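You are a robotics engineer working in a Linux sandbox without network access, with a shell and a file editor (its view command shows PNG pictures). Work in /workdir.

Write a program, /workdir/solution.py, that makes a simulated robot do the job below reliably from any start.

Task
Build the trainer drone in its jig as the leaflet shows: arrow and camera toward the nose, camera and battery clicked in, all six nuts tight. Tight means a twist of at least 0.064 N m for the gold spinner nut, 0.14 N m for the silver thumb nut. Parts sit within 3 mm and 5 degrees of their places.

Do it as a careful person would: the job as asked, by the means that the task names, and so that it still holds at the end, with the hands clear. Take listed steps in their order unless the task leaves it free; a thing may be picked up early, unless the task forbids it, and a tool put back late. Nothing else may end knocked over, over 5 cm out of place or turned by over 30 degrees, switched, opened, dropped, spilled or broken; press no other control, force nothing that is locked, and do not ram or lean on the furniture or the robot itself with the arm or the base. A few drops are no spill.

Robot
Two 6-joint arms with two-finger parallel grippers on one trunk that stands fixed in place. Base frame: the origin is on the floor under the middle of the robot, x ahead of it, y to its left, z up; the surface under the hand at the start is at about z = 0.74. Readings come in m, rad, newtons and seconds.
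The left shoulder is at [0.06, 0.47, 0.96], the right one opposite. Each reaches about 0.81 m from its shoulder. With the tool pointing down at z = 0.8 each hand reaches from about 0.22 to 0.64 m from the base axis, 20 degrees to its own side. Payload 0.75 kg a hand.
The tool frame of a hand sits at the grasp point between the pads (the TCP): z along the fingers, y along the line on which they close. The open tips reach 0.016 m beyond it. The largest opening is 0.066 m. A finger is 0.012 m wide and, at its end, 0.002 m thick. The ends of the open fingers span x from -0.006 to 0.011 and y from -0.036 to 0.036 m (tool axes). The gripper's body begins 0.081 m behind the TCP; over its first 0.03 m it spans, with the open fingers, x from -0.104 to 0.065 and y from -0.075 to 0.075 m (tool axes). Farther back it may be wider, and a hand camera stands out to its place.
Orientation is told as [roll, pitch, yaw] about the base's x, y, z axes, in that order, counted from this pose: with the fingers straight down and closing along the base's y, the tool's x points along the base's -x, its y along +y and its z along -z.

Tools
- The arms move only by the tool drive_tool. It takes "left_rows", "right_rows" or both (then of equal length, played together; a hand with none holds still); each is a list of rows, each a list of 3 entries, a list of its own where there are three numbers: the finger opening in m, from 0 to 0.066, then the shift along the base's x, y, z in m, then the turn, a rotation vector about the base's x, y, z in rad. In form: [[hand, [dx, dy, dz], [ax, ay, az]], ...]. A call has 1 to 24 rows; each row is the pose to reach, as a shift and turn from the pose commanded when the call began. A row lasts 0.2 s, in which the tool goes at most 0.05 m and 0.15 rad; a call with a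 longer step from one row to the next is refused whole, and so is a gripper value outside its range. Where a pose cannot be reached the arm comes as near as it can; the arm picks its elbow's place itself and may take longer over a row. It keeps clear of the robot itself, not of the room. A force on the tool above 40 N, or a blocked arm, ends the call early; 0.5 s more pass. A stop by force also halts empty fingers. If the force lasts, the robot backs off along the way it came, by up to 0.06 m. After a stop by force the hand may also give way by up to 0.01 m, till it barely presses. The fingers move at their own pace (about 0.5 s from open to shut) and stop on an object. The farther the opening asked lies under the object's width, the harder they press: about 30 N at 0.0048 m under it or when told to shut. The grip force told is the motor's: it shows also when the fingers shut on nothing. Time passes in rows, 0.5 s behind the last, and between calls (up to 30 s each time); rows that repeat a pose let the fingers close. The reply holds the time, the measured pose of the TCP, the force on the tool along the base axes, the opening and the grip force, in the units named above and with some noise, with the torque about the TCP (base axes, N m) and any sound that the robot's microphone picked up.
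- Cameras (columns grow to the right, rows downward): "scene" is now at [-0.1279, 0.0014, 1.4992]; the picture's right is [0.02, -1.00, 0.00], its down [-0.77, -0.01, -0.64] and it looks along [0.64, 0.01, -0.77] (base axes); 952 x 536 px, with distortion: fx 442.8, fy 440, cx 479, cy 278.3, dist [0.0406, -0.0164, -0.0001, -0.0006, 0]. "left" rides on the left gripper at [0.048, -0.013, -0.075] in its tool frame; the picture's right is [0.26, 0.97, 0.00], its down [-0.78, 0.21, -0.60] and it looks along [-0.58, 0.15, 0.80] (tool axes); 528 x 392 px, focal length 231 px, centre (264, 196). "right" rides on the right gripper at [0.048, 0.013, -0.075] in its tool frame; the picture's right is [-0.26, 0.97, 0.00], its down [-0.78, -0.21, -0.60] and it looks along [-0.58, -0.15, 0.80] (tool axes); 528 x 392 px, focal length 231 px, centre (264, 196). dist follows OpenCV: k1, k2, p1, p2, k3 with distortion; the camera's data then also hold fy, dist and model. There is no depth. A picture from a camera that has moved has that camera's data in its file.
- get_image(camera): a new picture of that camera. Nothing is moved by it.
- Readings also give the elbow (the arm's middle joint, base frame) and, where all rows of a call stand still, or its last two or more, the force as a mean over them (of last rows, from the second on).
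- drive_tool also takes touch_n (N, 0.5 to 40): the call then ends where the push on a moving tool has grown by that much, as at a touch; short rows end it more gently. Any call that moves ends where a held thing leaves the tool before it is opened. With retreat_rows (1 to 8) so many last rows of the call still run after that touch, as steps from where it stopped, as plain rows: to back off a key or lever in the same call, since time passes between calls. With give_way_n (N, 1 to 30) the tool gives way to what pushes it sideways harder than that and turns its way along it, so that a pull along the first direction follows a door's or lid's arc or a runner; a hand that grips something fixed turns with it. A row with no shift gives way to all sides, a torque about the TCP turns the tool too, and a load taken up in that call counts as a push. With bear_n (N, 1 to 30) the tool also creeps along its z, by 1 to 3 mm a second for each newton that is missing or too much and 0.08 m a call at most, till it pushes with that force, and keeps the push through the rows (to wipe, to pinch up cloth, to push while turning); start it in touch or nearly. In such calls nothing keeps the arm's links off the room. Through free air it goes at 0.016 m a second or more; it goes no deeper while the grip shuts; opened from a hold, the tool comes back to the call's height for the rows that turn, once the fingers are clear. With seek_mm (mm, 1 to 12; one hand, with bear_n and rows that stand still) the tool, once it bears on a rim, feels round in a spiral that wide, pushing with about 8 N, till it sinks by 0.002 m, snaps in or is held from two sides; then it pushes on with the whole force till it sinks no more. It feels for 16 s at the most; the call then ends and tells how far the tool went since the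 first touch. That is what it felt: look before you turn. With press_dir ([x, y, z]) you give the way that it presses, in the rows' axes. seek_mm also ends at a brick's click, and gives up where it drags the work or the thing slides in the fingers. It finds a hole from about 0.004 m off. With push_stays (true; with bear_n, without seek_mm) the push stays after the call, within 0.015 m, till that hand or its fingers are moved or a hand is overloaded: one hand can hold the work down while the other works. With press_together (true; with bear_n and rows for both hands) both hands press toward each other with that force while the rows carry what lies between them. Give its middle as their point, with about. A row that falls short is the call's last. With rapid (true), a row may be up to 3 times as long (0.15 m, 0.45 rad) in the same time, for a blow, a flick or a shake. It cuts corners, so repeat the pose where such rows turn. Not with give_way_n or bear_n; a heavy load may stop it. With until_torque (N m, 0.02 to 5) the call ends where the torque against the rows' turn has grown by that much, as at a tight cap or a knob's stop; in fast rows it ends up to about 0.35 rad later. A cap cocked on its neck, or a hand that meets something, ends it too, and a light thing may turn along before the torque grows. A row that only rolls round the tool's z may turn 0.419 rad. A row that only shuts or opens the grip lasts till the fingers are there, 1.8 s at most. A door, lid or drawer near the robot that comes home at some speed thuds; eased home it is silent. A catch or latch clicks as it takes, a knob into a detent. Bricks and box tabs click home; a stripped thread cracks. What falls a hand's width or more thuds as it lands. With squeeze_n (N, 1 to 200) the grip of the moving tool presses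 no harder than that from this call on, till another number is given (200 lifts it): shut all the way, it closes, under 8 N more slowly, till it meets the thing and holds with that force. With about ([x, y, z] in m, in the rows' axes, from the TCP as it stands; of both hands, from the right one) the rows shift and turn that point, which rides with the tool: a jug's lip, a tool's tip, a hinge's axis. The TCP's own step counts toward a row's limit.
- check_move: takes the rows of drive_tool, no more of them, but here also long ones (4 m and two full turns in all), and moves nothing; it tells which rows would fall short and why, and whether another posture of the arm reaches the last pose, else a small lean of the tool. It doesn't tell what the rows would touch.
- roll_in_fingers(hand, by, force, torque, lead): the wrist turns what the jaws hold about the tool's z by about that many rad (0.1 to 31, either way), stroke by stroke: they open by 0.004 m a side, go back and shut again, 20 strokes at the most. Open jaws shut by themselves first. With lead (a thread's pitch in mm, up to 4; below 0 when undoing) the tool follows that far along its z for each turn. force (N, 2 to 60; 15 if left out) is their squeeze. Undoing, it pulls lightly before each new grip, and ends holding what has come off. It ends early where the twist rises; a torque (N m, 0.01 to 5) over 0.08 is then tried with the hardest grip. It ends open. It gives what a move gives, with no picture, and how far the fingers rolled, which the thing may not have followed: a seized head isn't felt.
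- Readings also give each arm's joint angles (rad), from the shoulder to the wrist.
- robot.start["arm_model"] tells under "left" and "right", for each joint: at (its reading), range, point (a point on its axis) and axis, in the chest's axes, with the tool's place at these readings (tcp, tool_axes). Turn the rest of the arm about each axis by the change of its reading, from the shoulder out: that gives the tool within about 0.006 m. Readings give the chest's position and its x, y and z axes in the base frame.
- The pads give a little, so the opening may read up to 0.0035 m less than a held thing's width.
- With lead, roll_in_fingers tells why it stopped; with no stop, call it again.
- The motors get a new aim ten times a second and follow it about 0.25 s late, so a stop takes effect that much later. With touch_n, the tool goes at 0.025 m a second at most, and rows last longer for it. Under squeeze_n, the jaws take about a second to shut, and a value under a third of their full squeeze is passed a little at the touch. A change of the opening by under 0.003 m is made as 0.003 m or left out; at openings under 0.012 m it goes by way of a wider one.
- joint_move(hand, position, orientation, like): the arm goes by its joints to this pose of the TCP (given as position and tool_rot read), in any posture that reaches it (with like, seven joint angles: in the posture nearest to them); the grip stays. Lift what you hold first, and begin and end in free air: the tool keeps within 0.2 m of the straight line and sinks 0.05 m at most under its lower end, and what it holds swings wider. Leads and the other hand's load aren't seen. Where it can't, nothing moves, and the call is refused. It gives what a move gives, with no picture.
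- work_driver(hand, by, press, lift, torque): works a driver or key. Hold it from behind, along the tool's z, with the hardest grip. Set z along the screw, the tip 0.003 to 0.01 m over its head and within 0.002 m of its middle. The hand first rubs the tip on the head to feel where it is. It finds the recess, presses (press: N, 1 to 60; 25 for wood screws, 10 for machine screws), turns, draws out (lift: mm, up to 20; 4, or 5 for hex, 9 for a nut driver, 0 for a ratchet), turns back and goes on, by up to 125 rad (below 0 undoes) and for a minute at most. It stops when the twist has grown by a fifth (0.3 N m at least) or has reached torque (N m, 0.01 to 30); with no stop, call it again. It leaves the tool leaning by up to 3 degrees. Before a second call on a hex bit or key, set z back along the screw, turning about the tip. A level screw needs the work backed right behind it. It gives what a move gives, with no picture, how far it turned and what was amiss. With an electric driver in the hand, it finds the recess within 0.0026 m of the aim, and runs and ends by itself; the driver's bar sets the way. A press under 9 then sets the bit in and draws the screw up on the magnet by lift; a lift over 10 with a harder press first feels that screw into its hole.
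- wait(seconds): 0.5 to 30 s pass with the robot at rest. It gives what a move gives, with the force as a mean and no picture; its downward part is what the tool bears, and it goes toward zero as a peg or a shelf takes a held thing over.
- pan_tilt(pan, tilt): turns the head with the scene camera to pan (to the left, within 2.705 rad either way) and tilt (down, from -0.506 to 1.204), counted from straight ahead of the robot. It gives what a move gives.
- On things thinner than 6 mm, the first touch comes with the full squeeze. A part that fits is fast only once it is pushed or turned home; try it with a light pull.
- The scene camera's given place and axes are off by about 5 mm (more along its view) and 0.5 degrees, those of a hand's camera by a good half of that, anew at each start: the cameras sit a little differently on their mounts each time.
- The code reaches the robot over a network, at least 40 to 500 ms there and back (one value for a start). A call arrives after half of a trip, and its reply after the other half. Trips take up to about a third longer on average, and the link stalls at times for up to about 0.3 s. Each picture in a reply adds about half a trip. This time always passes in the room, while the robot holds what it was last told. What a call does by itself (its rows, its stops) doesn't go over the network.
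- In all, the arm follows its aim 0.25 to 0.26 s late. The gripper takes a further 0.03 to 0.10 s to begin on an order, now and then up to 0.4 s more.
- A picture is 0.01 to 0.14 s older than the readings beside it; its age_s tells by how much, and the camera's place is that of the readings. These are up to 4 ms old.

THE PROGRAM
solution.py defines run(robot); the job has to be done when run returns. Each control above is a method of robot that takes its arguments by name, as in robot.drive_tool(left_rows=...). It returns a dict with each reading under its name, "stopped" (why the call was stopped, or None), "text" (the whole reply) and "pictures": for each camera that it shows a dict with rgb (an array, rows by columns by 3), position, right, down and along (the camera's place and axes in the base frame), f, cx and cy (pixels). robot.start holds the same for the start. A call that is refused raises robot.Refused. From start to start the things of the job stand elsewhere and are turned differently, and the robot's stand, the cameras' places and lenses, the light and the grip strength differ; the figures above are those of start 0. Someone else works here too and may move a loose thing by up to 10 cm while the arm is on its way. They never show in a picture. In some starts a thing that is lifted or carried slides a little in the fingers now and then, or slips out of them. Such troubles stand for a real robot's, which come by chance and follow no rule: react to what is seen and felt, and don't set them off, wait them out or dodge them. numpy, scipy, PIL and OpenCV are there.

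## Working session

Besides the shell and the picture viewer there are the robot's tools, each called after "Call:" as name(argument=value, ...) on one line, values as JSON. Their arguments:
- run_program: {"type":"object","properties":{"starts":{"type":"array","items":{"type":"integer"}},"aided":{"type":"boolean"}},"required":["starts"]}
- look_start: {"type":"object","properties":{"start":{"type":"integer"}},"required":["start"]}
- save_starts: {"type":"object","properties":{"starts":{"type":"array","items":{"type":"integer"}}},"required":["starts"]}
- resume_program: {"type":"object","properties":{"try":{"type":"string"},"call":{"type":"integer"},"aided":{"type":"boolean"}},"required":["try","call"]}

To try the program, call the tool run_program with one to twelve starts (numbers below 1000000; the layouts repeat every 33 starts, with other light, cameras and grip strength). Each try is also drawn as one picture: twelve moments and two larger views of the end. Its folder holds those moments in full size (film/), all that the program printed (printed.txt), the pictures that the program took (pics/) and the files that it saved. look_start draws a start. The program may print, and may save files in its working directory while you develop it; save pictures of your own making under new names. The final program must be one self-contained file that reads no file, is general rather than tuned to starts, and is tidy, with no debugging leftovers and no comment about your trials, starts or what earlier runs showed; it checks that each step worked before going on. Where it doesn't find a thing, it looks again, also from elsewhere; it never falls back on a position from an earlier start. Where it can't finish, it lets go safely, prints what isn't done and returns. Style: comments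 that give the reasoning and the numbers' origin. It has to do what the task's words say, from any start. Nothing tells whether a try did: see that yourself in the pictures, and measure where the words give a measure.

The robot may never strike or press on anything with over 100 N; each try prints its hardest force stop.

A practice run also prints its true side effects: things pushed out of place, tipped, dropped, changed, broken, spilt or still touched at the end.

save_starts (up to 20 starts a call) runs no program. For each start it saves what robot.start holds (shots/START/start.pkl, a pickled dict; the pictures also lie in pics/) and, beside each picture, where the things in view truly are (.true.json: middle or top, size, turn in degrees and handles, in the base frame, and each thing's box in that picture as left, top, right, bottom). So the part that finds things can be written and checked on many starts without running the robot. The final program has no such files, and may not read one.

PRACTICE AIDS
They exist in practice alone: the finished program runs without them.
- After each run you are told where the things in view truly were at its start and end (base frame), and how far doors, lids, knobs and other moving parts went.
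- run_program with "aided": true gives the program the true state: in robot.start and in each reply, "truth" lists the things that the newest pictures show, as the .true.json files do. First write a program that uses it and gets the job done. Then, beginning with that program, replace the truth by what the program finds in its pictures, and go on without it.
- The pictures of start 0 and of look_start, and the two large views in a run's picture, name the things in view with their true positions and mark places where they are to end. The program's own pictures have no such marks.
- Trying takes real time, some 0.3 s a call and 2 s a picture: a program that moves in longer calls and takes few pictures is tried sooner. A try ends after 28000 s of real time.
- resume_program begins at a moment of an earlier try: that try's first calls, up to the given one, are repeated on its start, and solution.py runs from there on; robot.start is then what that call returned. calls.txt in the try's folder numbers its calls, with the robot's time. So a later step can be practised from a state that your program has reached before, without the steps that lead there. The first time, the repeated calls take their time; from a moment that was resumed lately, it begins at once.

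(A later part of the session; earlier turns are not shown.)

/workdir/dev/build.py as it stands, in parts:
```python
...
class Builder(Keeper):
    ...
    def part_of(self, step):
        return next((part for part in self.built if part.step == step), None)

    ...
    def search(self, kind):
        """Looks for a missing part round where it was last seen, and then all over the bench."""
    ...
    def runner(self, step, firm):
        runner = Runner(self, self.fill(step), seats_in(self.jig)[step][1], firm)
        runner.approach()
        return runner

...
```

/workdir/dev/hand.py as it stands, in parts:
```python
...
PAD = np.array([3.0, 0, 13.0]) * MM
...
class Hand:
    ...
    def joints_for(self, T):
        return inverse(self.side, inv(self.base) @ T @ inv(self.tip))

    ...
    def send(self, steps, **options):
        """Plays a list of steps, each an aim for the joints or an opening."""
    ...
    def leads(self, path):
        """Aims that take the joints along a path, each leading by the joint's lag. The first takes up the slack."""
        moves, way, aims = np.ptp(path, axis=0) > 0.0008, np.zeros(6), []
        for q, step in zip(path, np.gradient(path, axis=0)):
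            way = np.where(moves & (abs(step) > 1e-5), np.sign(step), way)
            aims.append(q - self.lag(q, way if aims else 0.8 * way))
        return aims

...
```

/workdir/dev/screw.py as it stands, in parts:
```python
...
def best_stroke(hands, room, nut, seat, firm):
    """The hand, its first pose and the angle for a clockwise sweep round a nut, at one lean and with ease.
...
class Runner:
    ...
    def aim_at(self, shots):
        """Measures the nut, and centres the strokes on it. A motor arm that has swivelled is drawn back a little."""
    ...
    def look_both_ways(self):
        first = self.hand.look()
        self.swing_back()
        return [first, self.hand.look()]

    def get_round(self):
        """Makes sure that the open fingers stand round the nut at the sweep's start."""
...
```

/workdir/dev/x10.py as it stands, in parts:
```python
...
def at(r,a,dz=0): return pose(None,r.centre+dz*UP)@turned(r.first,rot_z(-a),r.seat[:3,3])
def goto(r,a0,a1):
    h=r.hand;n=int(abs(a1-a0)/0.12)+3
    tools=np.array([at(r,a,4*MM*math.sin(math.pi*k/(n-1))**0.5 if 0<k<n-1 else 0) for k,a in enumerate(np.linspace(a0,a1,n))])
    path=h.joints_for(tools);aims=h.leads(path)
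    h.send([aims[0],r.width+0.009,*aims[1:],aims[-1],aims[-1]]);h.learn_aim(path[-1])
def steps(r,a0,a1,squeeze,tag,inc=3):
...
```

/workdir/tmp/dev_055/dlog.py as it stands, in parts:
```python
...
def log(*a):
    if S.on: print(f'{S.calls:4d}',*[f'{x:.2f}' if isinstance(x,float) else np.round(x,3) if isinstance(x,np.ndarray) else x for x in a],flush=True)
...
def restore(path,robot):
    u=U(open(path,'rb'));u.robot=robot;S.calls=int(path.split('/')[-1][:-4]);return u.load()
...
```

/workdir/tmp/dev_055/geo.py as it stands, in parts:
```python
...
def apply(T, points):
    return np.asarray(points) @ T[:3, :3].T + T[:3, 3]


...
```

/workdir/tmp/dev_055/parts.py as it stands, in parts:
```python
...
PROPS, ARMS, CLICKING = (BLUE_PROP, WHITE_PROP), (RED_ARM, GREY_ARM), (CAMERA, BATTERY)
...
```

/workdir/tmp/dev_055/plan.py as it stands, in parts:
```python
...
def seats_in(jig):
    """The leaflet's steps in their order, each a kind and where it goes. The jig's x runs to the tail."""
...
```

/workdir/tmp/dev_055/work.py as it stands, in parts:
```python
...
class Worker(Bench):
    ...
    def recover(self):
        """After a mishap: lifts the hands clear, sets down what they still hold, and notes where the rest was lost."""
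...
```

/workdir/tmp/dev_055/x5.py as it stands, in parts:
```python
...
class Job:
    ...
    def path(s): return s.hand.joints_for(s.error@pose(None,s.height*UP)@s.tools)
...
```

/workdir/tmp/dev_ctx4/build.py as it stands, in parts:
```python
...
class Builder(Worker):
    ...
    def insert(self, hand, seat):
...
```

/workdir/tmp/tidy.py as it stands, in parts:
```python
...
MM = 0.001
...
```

```bash
cd /workdir; cat > tmp/g2.py <<'E'
import re,glob,sys
want=sys.argv[1]
for d in sorted(glob.glob('runs/054_start*')):
    L=open(d+'/out.txt').read().split('\n');step=None;out=[]
    for l in L:
        m=re.search(r'MARK step .* step (\d+)',l)
        if m: step=int(m[1])
        m=re.search(r'stroke (left|right) ([\d.]+) lean (\S+) firm',l)
        if m: out.append(f'\n  {step}:{m[1][0]}{float(m[2]):.0f}/{float(m[3]):.0f} ') if (step>13)==(want=='g') else 0
        m=re.search(r'  stroke (19|28) \[.*\] (\S+) (\S+) tz',l)
        if m and (step>13)==(want=='g'): out.append(str(round(float(m[2])*10)%100).zfill(2)+' ')
        if 'FEEL' in l and (step>13)==(want=='g'): out.append('F ')
    print(d[-3:],''.join(out))
E
python tmp/g2.py g | cut -c1-150
```

```text
157 
  16:l48/-28 29 29 29 29 29 29 29 29 29 29 29 29 29 29 29 29 29 29 29 29 29 26 26 29 26 26 F 29 29 29 29 29 29 26 26 29 26 26 F 29 29 29 29 29 29 26 2
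  17:r48/-32 26 26 26 26 26 26 26 26 26 26 26 26 26 26 29 29 29 29 29 F 29 29 29 29 29 29 29 29 29 29 29 F 
  18:l48/0 29 29 29 29 29 29 29 29 29 29 29 29 29 29 29 29 29 29 29 F 
  19:r48/0 26 26 26 26 26 26 26 26 26 26 26 26 26 26 26 26 26 26 26 26 26 26 26 26 26 23 26 26 26 26 26 26 26 26 29 23 26 29 F 
158 
  16:l48/-16 30 30 30 30 30 30 30 30 30 30 30 30 32 30 30 26 30 30 24 F 
  17:r48/-16 30 30 30 30 30 30 30 30 32 30 30 30 30 30 30 30 30 30 29 26 30 27 26 F 30 30 30 30 30 30 27 26 30 29 26 F 30 30 30 30 30 30 27 26 30 27 2
  18:l48/0 30 30 30 30 30 26 29 29 29 29 30 30 29 30 30 F 
  19:r48/0 26 24 24 24 24 24 24 26 24 24 24 24 24 24 24 24 24 24 24 24 24 24 24 24 24 24 27 30 24 27 30 F 
159 
  16:l48/-44 24 26 24 26 24 26 24 26 24 31 31 30 28 30 24 28 30 26 28 F 
  17:r48/-16 26 26 28 26 26 28 28 28 28 28 28 28 26 26 28 28 28 28 28 28 28 28 28 30 31 28 30 31 F 28 28 28 28 28 28 30 31 28 30 31 F 28 28 28 28 28 2
  18:r48/-8 28 28 30 30 30 30 31 31 31 31 31 31 31 31 31 31 30 31 31 30 F 31 31 31 31 31 31 30 30 31 31 28 F 
  19:r48/0 28 28 26 26 26 26 26 26 26 26 26 26 26 26 26 26 26 26 26 26 26 26 26 26 26 26 26 28 31 26 28 31 F 
160 
  16:l48/-40 30 30 26 28 28 22 30 30 30 30 30 30 30 30 28 24 30 30 24 F 
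  17:r48/-40 24 24 28 26 26 26 26 26 26 26 26 26 26 28 31 24 30 31 F 24 24 24 24 24 26 30 31 24 30 31 F 
  17:r48/-40 24 26 26 26 26 26 26 26 26 26 28 26 26 26 26 26 26 26 26 26 24 24 26 26 26 30 31 26 30 31 F 26 24 26 26 26 24 30 31 26 30 31 F 
  18:l48/0 24 24 26 26 28 28 30 30 31 31 31 31 30 31 31 31 31 31 31 31 31 31 31 30 31 31 31 31 30 26 31 30 26 F 
  19:r48/0 24 26 24 26 26 26 26 26 26 24 26 26 26 26 24 26 26 26 28 31 24 28 30 F 
161 
  16:l48/-36 31 31 31 31 31 31 31 31 31 31 31 31 31 31 31 31 31 31 31 30 26 31 30 26 F 31 31 31 31 31 31 28 26 31 28 26 F 31 31 31 31 31 31 28 26 31 2
  17:r48/-20 31 31 31 31 31 31 31 31 31 31 31 31 31 31 31 31 31 31 31 31 31 31 31 30 28 31 30 28 F 31 31 31 31 31 31 30 28 31 30 28 F 31 31 31 31 31 3
  18:l48/0 31 26 26 28 28 28 30 28 30 30 30 30 30 28 31 31 30 31 31 F 
  19:r48/0 26 26 28 28 28 28 28 28 28 28 28 28 28 31 31 28 31 31 F 
162 
163 
  16:r48/-32 28 28 28 28 28 28 28 28 28 28 26 26 26 26 26 26 30 26 26 32 F 
  17:r48/-8 30 30 30 30 30 32 32 32 32 32 32 32 32 32 32 32 32 32 32 32 28 32 32 28 F 
164 
  16:l48/-48 26 29 30 29 29 30 29 30 29 29 29 27 29 29 30 29 30 29 33 30 30 33 30 F 30 29 29 30 29 29 33 30 29 33 30 F 30 29 30 29 30 29 30 30 29 33 3
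  17:r48/-16 31 30 30 30 30 30 30 30 30 30 30 30 30 30 30 30 30 30 30 30 30 30 30 30 30 26 27 30 26 27 F 30 30 30 30 30 30 26 27 30 26 27 F 30 30 30 3
  18:r48/-8 27 27 27 27 27 27 27 27 27 27 27 29 27 27 29 31 31 29 31 31 F 29 29 29 29 29 29 31 31 29 31 31 F 
  19:r48/0 30 31 30 30 30 31 31 30 30 30 29 30 31 30 30 31 30 30 31 31 29 31 33 29 F 
165 
  16:l48/-36 26 26 26 26 26 26 26 23 26 26 26 26 26 26 26 26 26 29 26 26 29 F 
  17:r48/-20 26 29 29 29 29 29 29 29 29 29 29 29 29 29 29 29 29 29 29 29 29 29 29 32 29 29 32 32 F 29 29 29 29 29 29 32 29 29 32 29 F 29 29 29 29 29 2
  18:l48/0 26 26 26 26 29 29 29 29 29 29 29 29 26 29 26 26 26 29 26 26 29 F 
  19:r48/0 32 32 32 32 32 29 32 32 32 32 32 29 32 32 32 32 32 32 32 29 26 32 26 26 F 
166 
  16:l48/0 26 26 26 26 26 26 26 26 26 26 29 26 26 26 26 26 29 29 29 32 29 26 32 29 F 
  17:l48/-32 26 26 29 32 32 32 32 32 29 32 32 32 29 29 29 32 32 32 26 26 32 26 26 F 29 29 29 32 29 29 26 26 29 26 26 F 
  18:l48/0 26 26 26 23 26 29 29 29 32 32 32 29 26 26 26 26 26 32 F 
  19:l48/0 29 32 32 32 32 32 32 32 32 32 29 32 32 32 29 26 32 29 23 F 
167 
  16:l48/-44 25 26 25 26 25 26 25 30 30 31 31 30 30 30 30 26 31 31 26 F 
  17:r48/-16 30 28 28 28 28 28 28 28 26 26 26 26 26 26 26 26 26 26 26 26 26 26 28 26 26 28 F 26 28 26 26 26 26 26 28 26 26 30 F 26 26 26 26 26 26 26 3
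  18:r48/-8 30 30 30 30 30 30 30 28 28 28 28 28 28 28 28 28 26 28 28 26 28 F 
  19:r48/0 30 30 30 30 30 30 30 30 30 30 30 30 30 30 30 30 30 30 30 31 30 30 30 30 30 30 30 30 30 30 30 31 30 30 31 30 F 
168 
  16:l48/-28 25 25 25 25 25 25 25 25 25 25 25 25 25 25 25 25 29 31 25 29 31 F 
  17:r48/-32 31 31 31 29 31 31 29 29 29 29 29 29 29 29 29 29 25 27 29 25 27 F 
  18:l48/0 27 27 27 27 29 27 29 29 29 29 29 29 29 29 31 29 29 31 29 F 
  19:r48/0 27 25 25 27 25 25 25 25 27 27 25 25 27 27 27 27 23 29 27 25 29 F 
```

```bash
cd /workdir; python tmp/g2.py t | sed 's/\(\( [0-9][0-9]\)\{8\}\)\( [0-9][0-9]\)\{12,\}\(\( [0-9][0-9]\)\{9\}\)/\1 ..\4/g' | cut -c1-170; python - <<'E'
import re,glob
for d in sorted(glob.glob('/workdir/runs/054_start*')):
    step=None;out=[]
    for l in open(d+'/out.txt'):
        m=re.search(r'MARK step .* step (\d+)',l)
        if m: step=int(m[1])
        m=re.search(r'stroke (left|right) ([\d.]+) lean (\S+) firm',l)
        if m and step<13: out.append(f'[{m[1][0]}{float(m[2]):.0f}/{float(m[3]):.0f}]')
        m=re.search(r'FEEL \[(.*)\]',l)
        if m and step<13: out.append(','.join(str(round(float(x)*100)) for x in m[1].split()))
    print(d[-3:],' '.join(out)[:260])
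E
```

```text
157 
  10:r48/-32 78 78 78 78 78 78 78 78 .. 89 89 89 89 82 78 85 78 78 F 
  10:r24/-40 78 89 78 89 78 89 78 89 .. 85 82 78 78 78 82 78 78 82 F 
  10:r48/-32 89 78 78 85 82 78 F 
158 
  10:r48/-36 81 77 75 77 75 77 77 77 .. 78 78 78 80 87 87 81 87 87 F 
  10:r40/40 81 87 75 80 87 75 84 80 77 78 78 75 74 75 
  10:r40/40 78 78 80 81 87 
  10:r40/40 87 83 75 84 81 75 F 84 84 84 84 84 84 84 77 77 84 77 78 F 
  10:r48/-36 83 87 87 83 87 87 F 
159 
  10:r44/-20 85 85 87 87 87 76 78 76 .. 89 89 89 89 85 78 87 84 76 F 
  10:r36/28 89 76 82 87 76 84 87 76 .. 76 76 76 76 84 87 87 89 84 F 89 89 87 87 87 87 85 82 76 85 80 76 F 85 82 84 84 84 84 84 78 76 84 78 76 F 
  10:r44/-20 89 84 76 85 84 76 F 
160 
  10:r44/36 78 78 76 76 76 76 76 78 .. 87 80 89 82 87 78 85 85 76 F 
  10:r20/-48 78 87 76 76 76 76 76 76 .. 78 76 78 78 82 85 82 87 89 F 89 76 78 78 78 78 78 78 78 78 76 78 78 76 78 82 76 78 82 F 
  10:r44/36 89 85 78 89 84 78 F 
161 
  10:r48/-24 78 76 76 76 76 78 78 76 .. 80 73 73 84 89 84 85 85 82 F 87 87 87 87 87 87 87 78 89 87 78 F 
  10:r40/36 76 76 
  10:r40/36 
  10:r40/36 
  10:r40/36 85 
  10:r40/36 78 76 76 76 78 85 76 
  10:r40/36 75 
  10:r40/36 
  10:r40/36 
  10:r40/36 
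  10:r40/36 
  10:r48/-24 87 85 78 89 85 78 F 
162 
163 
  10:r48/-20 76 76 76 76 76 76 76 76 76 76 76 76 76 76 76 76 76 76 76 76 76 78 80 80 72 80 52 
  10:r48/-20 80 80 52 
  10:r48/-20 80 80 82 88 88 80 88 88 F 
  10:r32/-12 80 78 80 78 78 78 78 78 .. 76 76 76 76 78 84 76 78 84 F 
  10:r48/-20 80 88 86 80 88 84 F 58 
  10:r48/-20 80 88 88 52 
  10:r48/-20 72 76 88 80 76 88 F 
164 
  10:r44/24 77 78 79 79 87 57 
  10:r44/24 87 89 78 87 89 87 89 78 89 87 78 77 89 87 78 89 61 
  10:r44/24 89 89 89 87 89 87 89 77 89 89 83 87 85 81 F 
  10:r48/-32 79 79 79 79 81 79 81 81 79 
  10:r48/-32 79 79 79 81 81 81 
  10:r48/-32 77 87 87 
  10:r48/-32 79 89 89 79 89 89 F 
  10:r44/24 87 89 82 87 83 83 F 
165 
  10:r48/-16 77 77 77 77 77 77 77 80 80 80 83 83 83 86 86 86 86 86 86 89 83 86 89 80 F 
  10:r40/36 77 77 80 86 77 80 89 80 .. 80 80 80 80 77 83 80 77 83 F 
  10:r48/-16 89 89 83 89 89 83 F 
166 
  10:l48/-48 77 77 77 77 77 77 77 77 .. 83 86 86 86 89 86 86 89 83 F 
  10:l40/8 77 83 86 89 77 80 86 80 .. 80 80 80 80 77 83 80 77 83 F 
  10:l48/-48 89 89 83 89 89 83 F 
167 
  10:r48/-28 78 78 78 78 78 78 78 78 78 79 86 87 89 89 89 89 89 89 89 89 89 89 84 86 79 89 86 78 F 
  10:r40/-28 78 78 82 86 89 78 79 86 .. 89 89 89 89 89 86 87 89 86 F 
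  10:r48/-28 89 86 78 89 86 78 F 
168 
  10:r44/-40 77 77 77 77 77 77 77 79 .. 82 82 81 79 81 86 79 81 88 F 
  10:r24/-40 
  10:r24/-40 88 79 79 77 77 77 79 77 .. 77 77 77 79 81 84 77 81 84 F 
  10:r44/-40 77 81 88 77 82 86 F 
157 [r48/-32] 13,30,7,26,50,-15 [r24/-40] 24,13,-15,24,9,3 [r48/-32] 25,40,12,22,26,-14
158 [r48/-36] 4,7,30,-6,14,32 [r40/40] [r40/40] [r40/40] -6,3,13,-1,8,20 15,34,-2,16,34,-10 [r48/-36] 4,18,12,5,3,39
159 [r44/-20] 12,7,8,16,20,23 [r36/28] -2,10,9,10,2,6 10,12,3,5,8,8 23,16,4,32,23,7 [r44/-20] 23,29,16,12,16,10
160 [r44/36] -3,28,44,14,29,9 [r20/-48] -29,-10,-10,-5,19,7 15,-12,-4,52,-1,11 [r44/36] 13,28,8,35,11,15
161 [r48/-24] 4,8,-1,-2,11,22 2,17,18,-7,20,14 [r40/36] [r40/36] [r40/36] [r40/36] [r40/36] [r40/36] [r40/36] [r40/36] [r40/36] [r40/36] [r48/-24] 19,14,13,2,18,10
162 
163 [r48/-20] [r48/-20] [r48/-20] -20,23,13,-11,-2,21 [r32/-12] 14,-21,-1,24,-12,-2 [r48/-20] -4,4,1,-11,-8,11 [r48/-20] [r48/-20] 28,14,21,-19,-13,5
164 [r44/24] [r44/24] [r44/24] 14,19,15,4,28,32 [r48/-32] [r48/-32] [r48/-32] [r48/-32] 1,-2,28,14,4,46 [r44/24] 4,20,20,7,28,27
165 [r48/-16] 1,13,23,15,24,31 [r40/36] 48,5,-11,32,32,-5 [r48/-16] 12,24,25,2,25,21
166 [l48/-48] 18,43,56,30,53,72 [l40/8] 21,17,-4,29,7,1 [l48/-48] 15,58,51,25,57,58
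167 [r48/-28] 12,36,37,20,16,18 [r40/-28] 21,28,8,-3,27,19 [r48/-28] 11,37,26,20,28,27
168 [r44/-40] 29,22,10,38,5,39 [r24/-40] [r24/-40] 16,0,-16,25,-21,-9 [r44/-40] 31,-7,18,31,10,34
```

```bash
cd /workdir; cat > tmp/g3.py <<'E'
import sys;sys.path.insert(0,'/workdir/dev')
from build import *
import dlog
b=dlog.restore('/workdir/runs/054_start161/marks/2352.pkl',None)
for step in (9,10):
    nut=b.part_of(step);seat=seats_in(b.jig)[step][1]
    for drop in ([],[p for p in b.built if p.kind in PROPS]):
        room=b.room(nut,*drop)
        h,T,s=best_stroke(b.hands,room,nut,seat,True)
        print(step,seat[:3,3].round(3),len(drop),h and (h.side,math.degrees(s),math.degrees(math.acos(-T[2,2]))*np.sign(T[2,0]),(apply(T,PAD)[2]-seat[2,3])*1e3))
E
python tmp/g3.py; grep -h "firm pad" runs/054_start*/out.txt | awk '$4<48 || $9>9.5' | cut -d' ' -f2- | sed 's/^ *[0-9]* //' | sort | uniq -c | sort -k4 | head -40; grep -n "THUMB_NUT\b" dev/parts.py | head; grep -n "fence" dev/parts.py
```

```text
9 [ 0.555 -0.049  0.805] 0 None
9 [ 0.555 -0.049  0.805] 4 None
10 [ 0.451 -0.05   0.805] 0 ('right', 48.00000000000001, np.float64(27.999999999999996), np.float64(11.496200592506224))
10 [ 0.451 -0.05   0.805] 4 ('right', 48.00000000000001, np.float64(27.999999999999996), np.float64(11.496200592506224))
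      1 stroke right 20.00 lean -48.00 firm pad 12.22
      3 stroke right 24.00 lean -40.00 firm pad 12.01
      1 stroke right 32.00 lean -12.00 firm pad 8.97
      1 stroke right 36.00 lean 28.00 firm pad 11.50
      1 stroke right 40.00 lean -28.00 firm pad 11.50
     11 stroke right 40.00 lean 36.00 firm pad 11.87
      3 stroke right 40.00 lean 40.00 firm pad 12.01
      1 stroke left 40.00 lean 8.00 firm pad 8.67
      2 stroke right 44.00 lean -20.00 firm pad 8.03
      2 stroke right 44.00 lean -40.00 firm pad 10.51
      4 stroke right 44.00 lean 24.00 firm pad 11.27
      2 stroke right 44.00 lean 36.00 firm pad 10.37
      2 stroke right 48.00 lean -16.00 firm pad 10.76
      6 stroke right 48.00 lean -20.00 firm pad 11.03
      2 stroke right 48.00 lean -24.00 firm pad 11.27
      2 stroke right 48.00 lean -28.00 firm pad 10.00
      2 stroke right 48.00 lean -32.00 firm pad 10.19
      4 stroke right 48.00 lean -32.00 firm pad 11.69
      2 stroke right 48.00 lean -36.00 firm pad 10.37
206:THUMB_NUT = Kind('thumb nut', thumb_solids(), SILVER, 0, falls=ON_SIDE[:1], sure=0.62,
216:       BOARD: 1, CAMERA: 1, SPINNER: 4, THUMB_NUT: 2}
224:THREAD = {THUMB_NUT: 5.5 * MM, SPINNER: 5.0 * MM}
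234:        ([THUMB_NUT], BOTTOM, 6.5, 2.8, [(0, 0)], 13), ([BATTERY], TRAY, 7.5, 5.7, [(0, 0)], 32),
16:def fence(x, y, long_x, long_y, thick, z0, z1, bevel, paint):
39:    return solids + moved(fence(9.4, 11.5, 8.9, 8.4, 2.8, PLATE, 8.0, 1.0, YELLOW), pose(None, (SOCKET_X * MM, 0, 0)))
80:            + fence(36.5, 18, 14.4, 20, 3.1, PLATE, 10, 1.1, TEAL))
```

```bash
cd /workdir; sed -n 10,24p dev/parts.py; sed -n 74,82p dev/parts.py; grep -n -A9 "def thumb_solids\|def spinner_solids" dev/parts.py; grep -n -A8 "def tip_drop\|def hand_at\|def tool_turn" dev/*.py | cut -c1-170; grep -n -B1 -A14 "def finger_solids" dev/*.py | cut -c1-170
```

```text
def hole(x, y, z0, z1, r, paint=BLACK):
    """A bore, drawn as a plug that just shows at both ends."""
    return rod(x, y, z0 - 0.02, z1 + 0.02, r, paint, sides=12)


def fence(x, y, long_x, long_y, thick, z0, z1, bevel, paint):
    """Four walls round a pocket of half sizes x and y."""
    half = [wall(x, x + thick, long_x, z0, z1, bevel, paint)] + spun([wall(y, y + thick, long_y, z0, z1, bevel, paint)], 90)
    return half + spun(half, 180)


def jig_solids():
    def tab(inner, half, mid, degrees):
        return spun([wall(inner, inner + 3.8, half, DECK, DECK + 6, 2, ORANGE, mid)], degrees)
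    return solids


def tray_solids():
    return ([box(-63, 63, -22, 22, 0, PLATE, CARBON), box(-4.2, 4.2, -6.1, 6.1, PLATE, PLATE + 0.3, YELLOW)]
            + [hole(x, 0, 0, PLATE, 3.0, UNKNOWN) for x in (-STUD_X, STUD_X)]
            + fence(36.5, 18, 14.4, 20, 3.1, PLATE, 10, 1.1, TEAL))


88:def thumb_solids():
89-    return [rod(0, 0, 0, 3, 6, SILVER), rod(0, 0, 3, 13, 9.6, SILVER), hole(0, 0, 0, 13, 2.5)]
90-
91-
92:def spinner_solids():
93-    profile = [(0, 6.9), (10, 6.9), (13.4, 5.9), (18.4, 3.0), (19.8, 0.8)]
94-    return ([rod(0, 0, z0, z1, r0, GOLD, r1, 16) for (z0, r0), (z1, r1) in zip(profile, profile[1:])]
95-            + [hole(0, 0, 0, 1, 2.5)])
96-
97-
98-def propeller_solids(paint, hand):
99-    # Sections of a blade: its radius, then y and z of the low edge and of the high edge.
100-    sections = [(6, -4.2, 1.9, 4.5, 6.1), (14, -5.9, 1.3, 7.9, 6.6), (24, -8.1, 1.4, 11.3, 6.7),
101-                (34, -8.0, 2.1, 11.4, 6.7), (46, -7.1, 3.1, 8.8, 6.0), (56, -5.8, 4.0, 4.9, 5.6), (63.5, -2.0, 4.8, -1.3, 4.8)]
dev/arm.py:41:def tool_turn(heading, lean):
dev/arm.py-42-    """The tool leaning from straight down toward a heading, with its camera on the low side."""
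dev/arm.py-43-    return rot_z(heading) @ rot_y(-lean) @ DOWN
dev/arm.py-44-
dev/arm.py-45-
dev/arm.py-46-# A finger in sections along the tool's z: z, then its x and its y (from the inner face of the tip), in mm.
dev/arm.py-47-FINGER_SECTIONS = np.array([(16, -1.75, 8.19, 0, 1.17), (-28, -18.1, 16.8, 4.53, 20.6), (-42, -23.3, 19.8, 6.0, 25.5),
dev/arm.py-48-                            (-62, -31, 22, 8.0, 27.5), (-82, -22, 21, 9.0, 28)])
dev/arm.py-49-
--
dev/plan.py:38:def hand_at(tools, openings, some=slice(None)):
dev/plan.py-39-    """The hand's points for a stack of tool poses."""
dev/plan.py-40-    tools = np.asarray(tools, np.float32)
dev/plan.py-41-    spread = np.multiply.outer(np.broadcast_to(openings, len(tools)) / 2, FINGER_SIDE[some]).astype(np.float32)
dev/plan.py-42-    return HAND[some] @ tools[:, :3, :3].transpose(0, 2, 1) + tools[:, None, :3, 3] + spread[..., None] * tools[:, None, :3, 1]
dev/plan.py-43-
dev/plan.py-44-
dev/plan.py-45-class Room:
dev/plan.py-46-    """A map of how high things stand on the bench, in cells of 1 mm. Hands come and go from above."""
--
dev/plan.py:78:def tip_drop(lean):
dev/plan.py-79-    """How far the fingertips' lowest corners lie under the pads' point when the tool leans."""
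dev/plan.py-80-    return (3 * math.cos(lean) + 5 * abs(math.sin(lean))) * MM
dev/plan.py-81-
dev/plan.py-82-
dev/plan.py-83-def square_grips(kind):
dev/plan.py-84-    """The tool's poses in a part's frame, turned round each hold's closing axis as far as the part leaves room."""
dev/plan.py-85-    rows = []
dev/plan.py-86-    for centre, axis, width, cost in kind.holds:
dev/arm.py-50-
dev/arm.py:51:def finger_solids(width):
dev/arm.py-52-    rings = [[(x0, y0, z), (x1, y0, z), (x1, y1, z), (x0, y1, z)] for z, x0, x1, y0, y1 in FINGER_SECTIONS]
dev/arm.py-53-    one = [loft(low, high, FINGER) for high, low in zip(rings, rings[1:])]
dev/arm.py-54-    one += moved([rod(0, 0, 7, 26, 9.5, FINGER, sides=12)], pose(rot_x(-math.pi / 2), (17.5 * MM, 0, -52 * MM)))
dev/arm.py-55-    one = moved(one, pose(None, (0, width / 2, 0)))
dev/arm.py-56-    return one + [(low[::-1] * (1, -1, 1), high[::-1] * (1, -1, 1), paint, smooth) for low, high, paint, smooth in one]
```

```bash
cd /workdir; cat >> dev/x10.py <<'E'
def quick(r,a0,a1,squeeze):
    h=r.hand;n=int(abs(a1-a0)/0.08)+3
    path=h.joints_for(np.array([at(r,a,-0.7*MM) for a in np.linspace(a0,a1,n)]));aims=h.leads(path)
    h.send([0.0,aims[0],*aims,aims[-1]],squeeze_n=squeeze,until_torque=0.8)
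    return round(h.width*1e4),round(r.twist*100)
def again(r):
    h=r.hand;h.send([r.width+0.009]*2);r.aim_at(r.look_both_ways());r.get_round()
def thumb(b):
    r=b.runner(10,True);S=r.sweep;log('NUT',r.hand.side,math.degrees(S));D=math.radians
    steps(r,0,S,0,'free cw');steps(r,S,0,0,'free ccw')
    steps(r,0,S,28,'do');goto(r,S,0);goto(r,0,S)
    steps(r,S,0,28,'undo');goto(r,0,S);steps(r,S,0,28,'undo');goto(r,0,S/2);goto(r,S/2,0)
    for trial,(a0,a1) in enumerate([(0,24),(12,36),(24,48),(6,26),(20,36)]):
        try:
            again(r);goto(r,0,D(a0)+.001);out=[]
            for k in range(8):
                out.append(quick(r,D(a0),D(a1),28));goto(r,D(a1),D(a0))
            log('short',a0,a1,out)
            goto(r,D(a0),0.0-.001);again(r)
            steps(r,0,S,28,'do');goto(r,S,S-.01)
            steps(r,S,0,28,'undo',4);goto(r,0,S);quick(r,S,D(7*trial),28);goto(r,D(7*trial),-.001)
        except Trouble as e:
            log('TROUBLE',e);b.recover();r=b.runner(10,True)
    raise dlog.Done
E
cat > solution.py <<'E'
import sys; sys.path.insert(0, '/workdir/dev')
import x3,x10
def run(robot): x3.run(robot, resume='054_start161/marks/2352.pkl', then=x10.thumb)
E
```

```text
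(no output)
```

Call:
resume_program(try="054_start161", call=2352, aided=false)

```text
start 161: the program ran to its end; ended at 6767 s after 417 calls; force stops 0; side effects: none; picture: runs/059_start161/film.png
truly, at the start (base frame, m): bottom plate middle [0.604, -0.265, 0.777], turned 81.0 degrees; red motor arm middle [0.353, -0.204, 0.76], turned -23.0 degrees; red motor arm middle [0.392, -0.331, 0.76], turned -89.0 degrees; grey motor arm middle [0.608, -0.547, 0.76], turned 13.0 degrees; grey motor arm middle [0.391, -0.486, 0.76], turned -132.0 degrees; clamp plate middle [0.619, -0.367, 0.763], turned -97.0 degrees; autopilot board middle [0.461, -0.225, 0.748], turned -64.0 degrees; battery plate middle [0.553, -0.469, 0.755], turned -84.0 degrees; white propeller middle [0.454, 0.327, 0.764], turned 0.0 degrees; blue propeller middle [0.586, 0.329, 0.764], turned 0.0 degrees; white propeller middle [0.448, 0.164, 0.747], turned 27.0 degrees; blue propeller middle [0.586, 0.193, 0.764], turned 0.0 degrees; yellow camera middle [0.641, -0.086, 0.751], turned 35.0 degrees; silver thumb nut middle [0.645, 0.092, 0.746], turned -31.0 degrees; silver thumb nut middle [0.349, 0.226, 0.746], turned 61.0 degrees; trainer battery middle [0.358, -0.063, 0.756], turned -168.0 degrees
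truly, at the end (base frame, m): bottom plate middle [0.493, -0.05, 0.791], turned -90.0 degrees; red motor arm middle [0.451, 0.002, 0.787], turned 136.0 degrees; red motor arm middle [0.453, -0.103, 0.787], turned -135.0 degrees; grey motor arm middle [0.556, -0.103, 0.787], turned -47.0 degrees; grey motor arm middle [0.557, 0.002, 0.787], turned 44.0 degrees; clamp plate middle [0.504, -0.05, 0.787], turned -90.0 degrees; autopilot board middle [0.505, -0.05, 0.783], turned -90.0 degrees; battery plate middle [0.505, -0.05, 0.808], turned 90.0 degrees; white propeller middle [0.412, 0.022, 0.796], turned -101.0 degrees; blue propeller middle [0.405, -0.145, 0.796], turned -154.0 degrees; white propeller middle [0.588, -0.154, 0.796], turned -91.0 degrees; blue propeller middle [0.6, 0.05, 0.796], turned 57.0 degrees; yellow camera middle [0.426, -0.05, 0.781], turned -90.0 degrees; silver thumb nut middle [0.557, -0.05, 0.812], turned -166.0 degrees; silver thumb nut middle [0.453, -0.05, 0.812], turned -104.0 degrees; trainer battery middle [0.505, -0.05, 0.822], turned 90.0 degrees
```

```bash
cd /workdir; cp tmp/sol_055.py solution.py; d=$(ls -d runs/*_start161 | tail -1); echo $d; grep -v "frame\|match\|settle" $d/out.txt | cut -c1-190
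```

```text
runs/059_start161
2352 stroke right 48.00 lean 28.00 firm pad 11.50
2357 nut 0.00 -> [-0.6  0.3  0.6] 
2361 nut 0.62 -> [-0.6  0.2  1.2] 
2361 NUT right 48.00
2379 free cw      0 -10  -9  -9  -7  -9  -3  -8  -8 -10  -9  -4   8  -8   3  11   6   6 | w 293 293 293 293 293 293
2397 free ccw     0   0 -10 -14  -5   5  -6   7  -5   2   2   6   9   8   5   3   8   3 | w 293 293 293 293 293 293
2415 do          28  -0  14   6   5  -4  -3  -1 -17  17  19  31  23  38  18  33  32  19 | w 189 187 180 176 182 189
2435 undo        28  10 -17 -16 -10   2   5  10 -15 -13 -17 -28 -16 -19 -18 -15  -8  -3 | w 189 187 178 178 185 189
2454 undo        28  -4 -18 -16 -16   2 -15   8  -3   2  -7 -20 -24 -22 -14 -26 -12 -12 | w 189 189 184 176 184 187
2460 nut 1.20 -> [-0.3 -0.1  1.5] 
2477 short 0 24 [(176, 18), (176, 12), (176, 19), (176, 16), (176, 16), (176, 17), (176, 13), (176, 18)]
2482 nut 1.51 -> [-0.6 -0.1  1.8] 
2500 do          28 -19  -4   4  -4  -9 -12  -4  13  13  29  33  17  32  17  16  25  25 | w 189 185 178 178 184 189
2515 undo        28   8 -22  -4  -5  -0  11  -0 -13 -17 -19 -15 -17 -12 | w 189 187 176 180 184
2522 nut 1.84 -> [-0.3 -0.1  1.5] 
2539 short 12 36 [(184, 31), (185, 12), (184, 20), (185, 15), (185, 24), (185, 30), (184, 32), (182, 18)]
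2544 nut 1.54 -> [-0.2  0.5  1.3] 
2562 do          28  -4   3   2  -4  -3   0 -11 -10  17  17  30  21  20  20  26  17  13 | w 187 187 180 176 184 189
2577 undo        28  -1 -26  -5  -1   6   6   0 -17 -23 -17 -18 -17 -12 | w 189 185 176 182 185
2584 nut 1.30 -> [-0.3 -0.2  1.7] 
2601 short 24 48 [(187, 10), (187, 15), (187, 20), (187, 21), (187, 17), (187, 17), (184, 10), (185, 28)]
2606 nut 1.69 -> [0.1 0.5 1.4] 
2624 do          28 -18   7   7  -0  -3  -8 -18 -26  -1  13  21  27  28  19  23  25  25 | w 187 187 182 176 182 185
2639 undo        28  15 -14  -2   5   3  -2 -17 -21 -20 -16 -20 -10  -2 | w 189 184 176 184 184
2646 nut 1.38 -> [-0.3  0.   1.6] 
2646   again [1.602 1.171 2.608]
2666 short 6 26 [(176, 13), (176, 17), (176, 21), (176, 16), (176, 15), (176, 12), (176, 14), (176, 13)]
2671 nut 1.65 -> [-0.5  0.1  1.8] 
2689 do          28 -27   5   4   3  -1  -8 -14 -12   3  17  30  28  23  27  33  26  15 | w 189 185 180 176 184 189
2704 undo        28   8  -2   2  11   9   4 -12 -18 -19 -24 -16 -18  -2 | w 189 184 176 182 184
2711 nut 1.77 -> [ 0.  -0.3  1.8] 
2728 short 20 36 [(184, 23), (184, 27), (184, 18), (182, 21), (182, 20), (180, 24), (182, 24), (182, 20)]
2733 nut 1.85 -> [0.5 0.5 1.9] 
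2751 do          28 -15   4   2   1  -0  -7  -7 -14 -11   9  25  24  27  31  18  26  17 | w 187 187 184 176 180 187
2766 undo        28  -1  -8  -9   4  11  -3 -23 -23 -29 -28 -12  -7   0 | w 189 184 178 187 189
2769 END rss 119 cpu 4.79 clock 6766.80 wall 551.76
```

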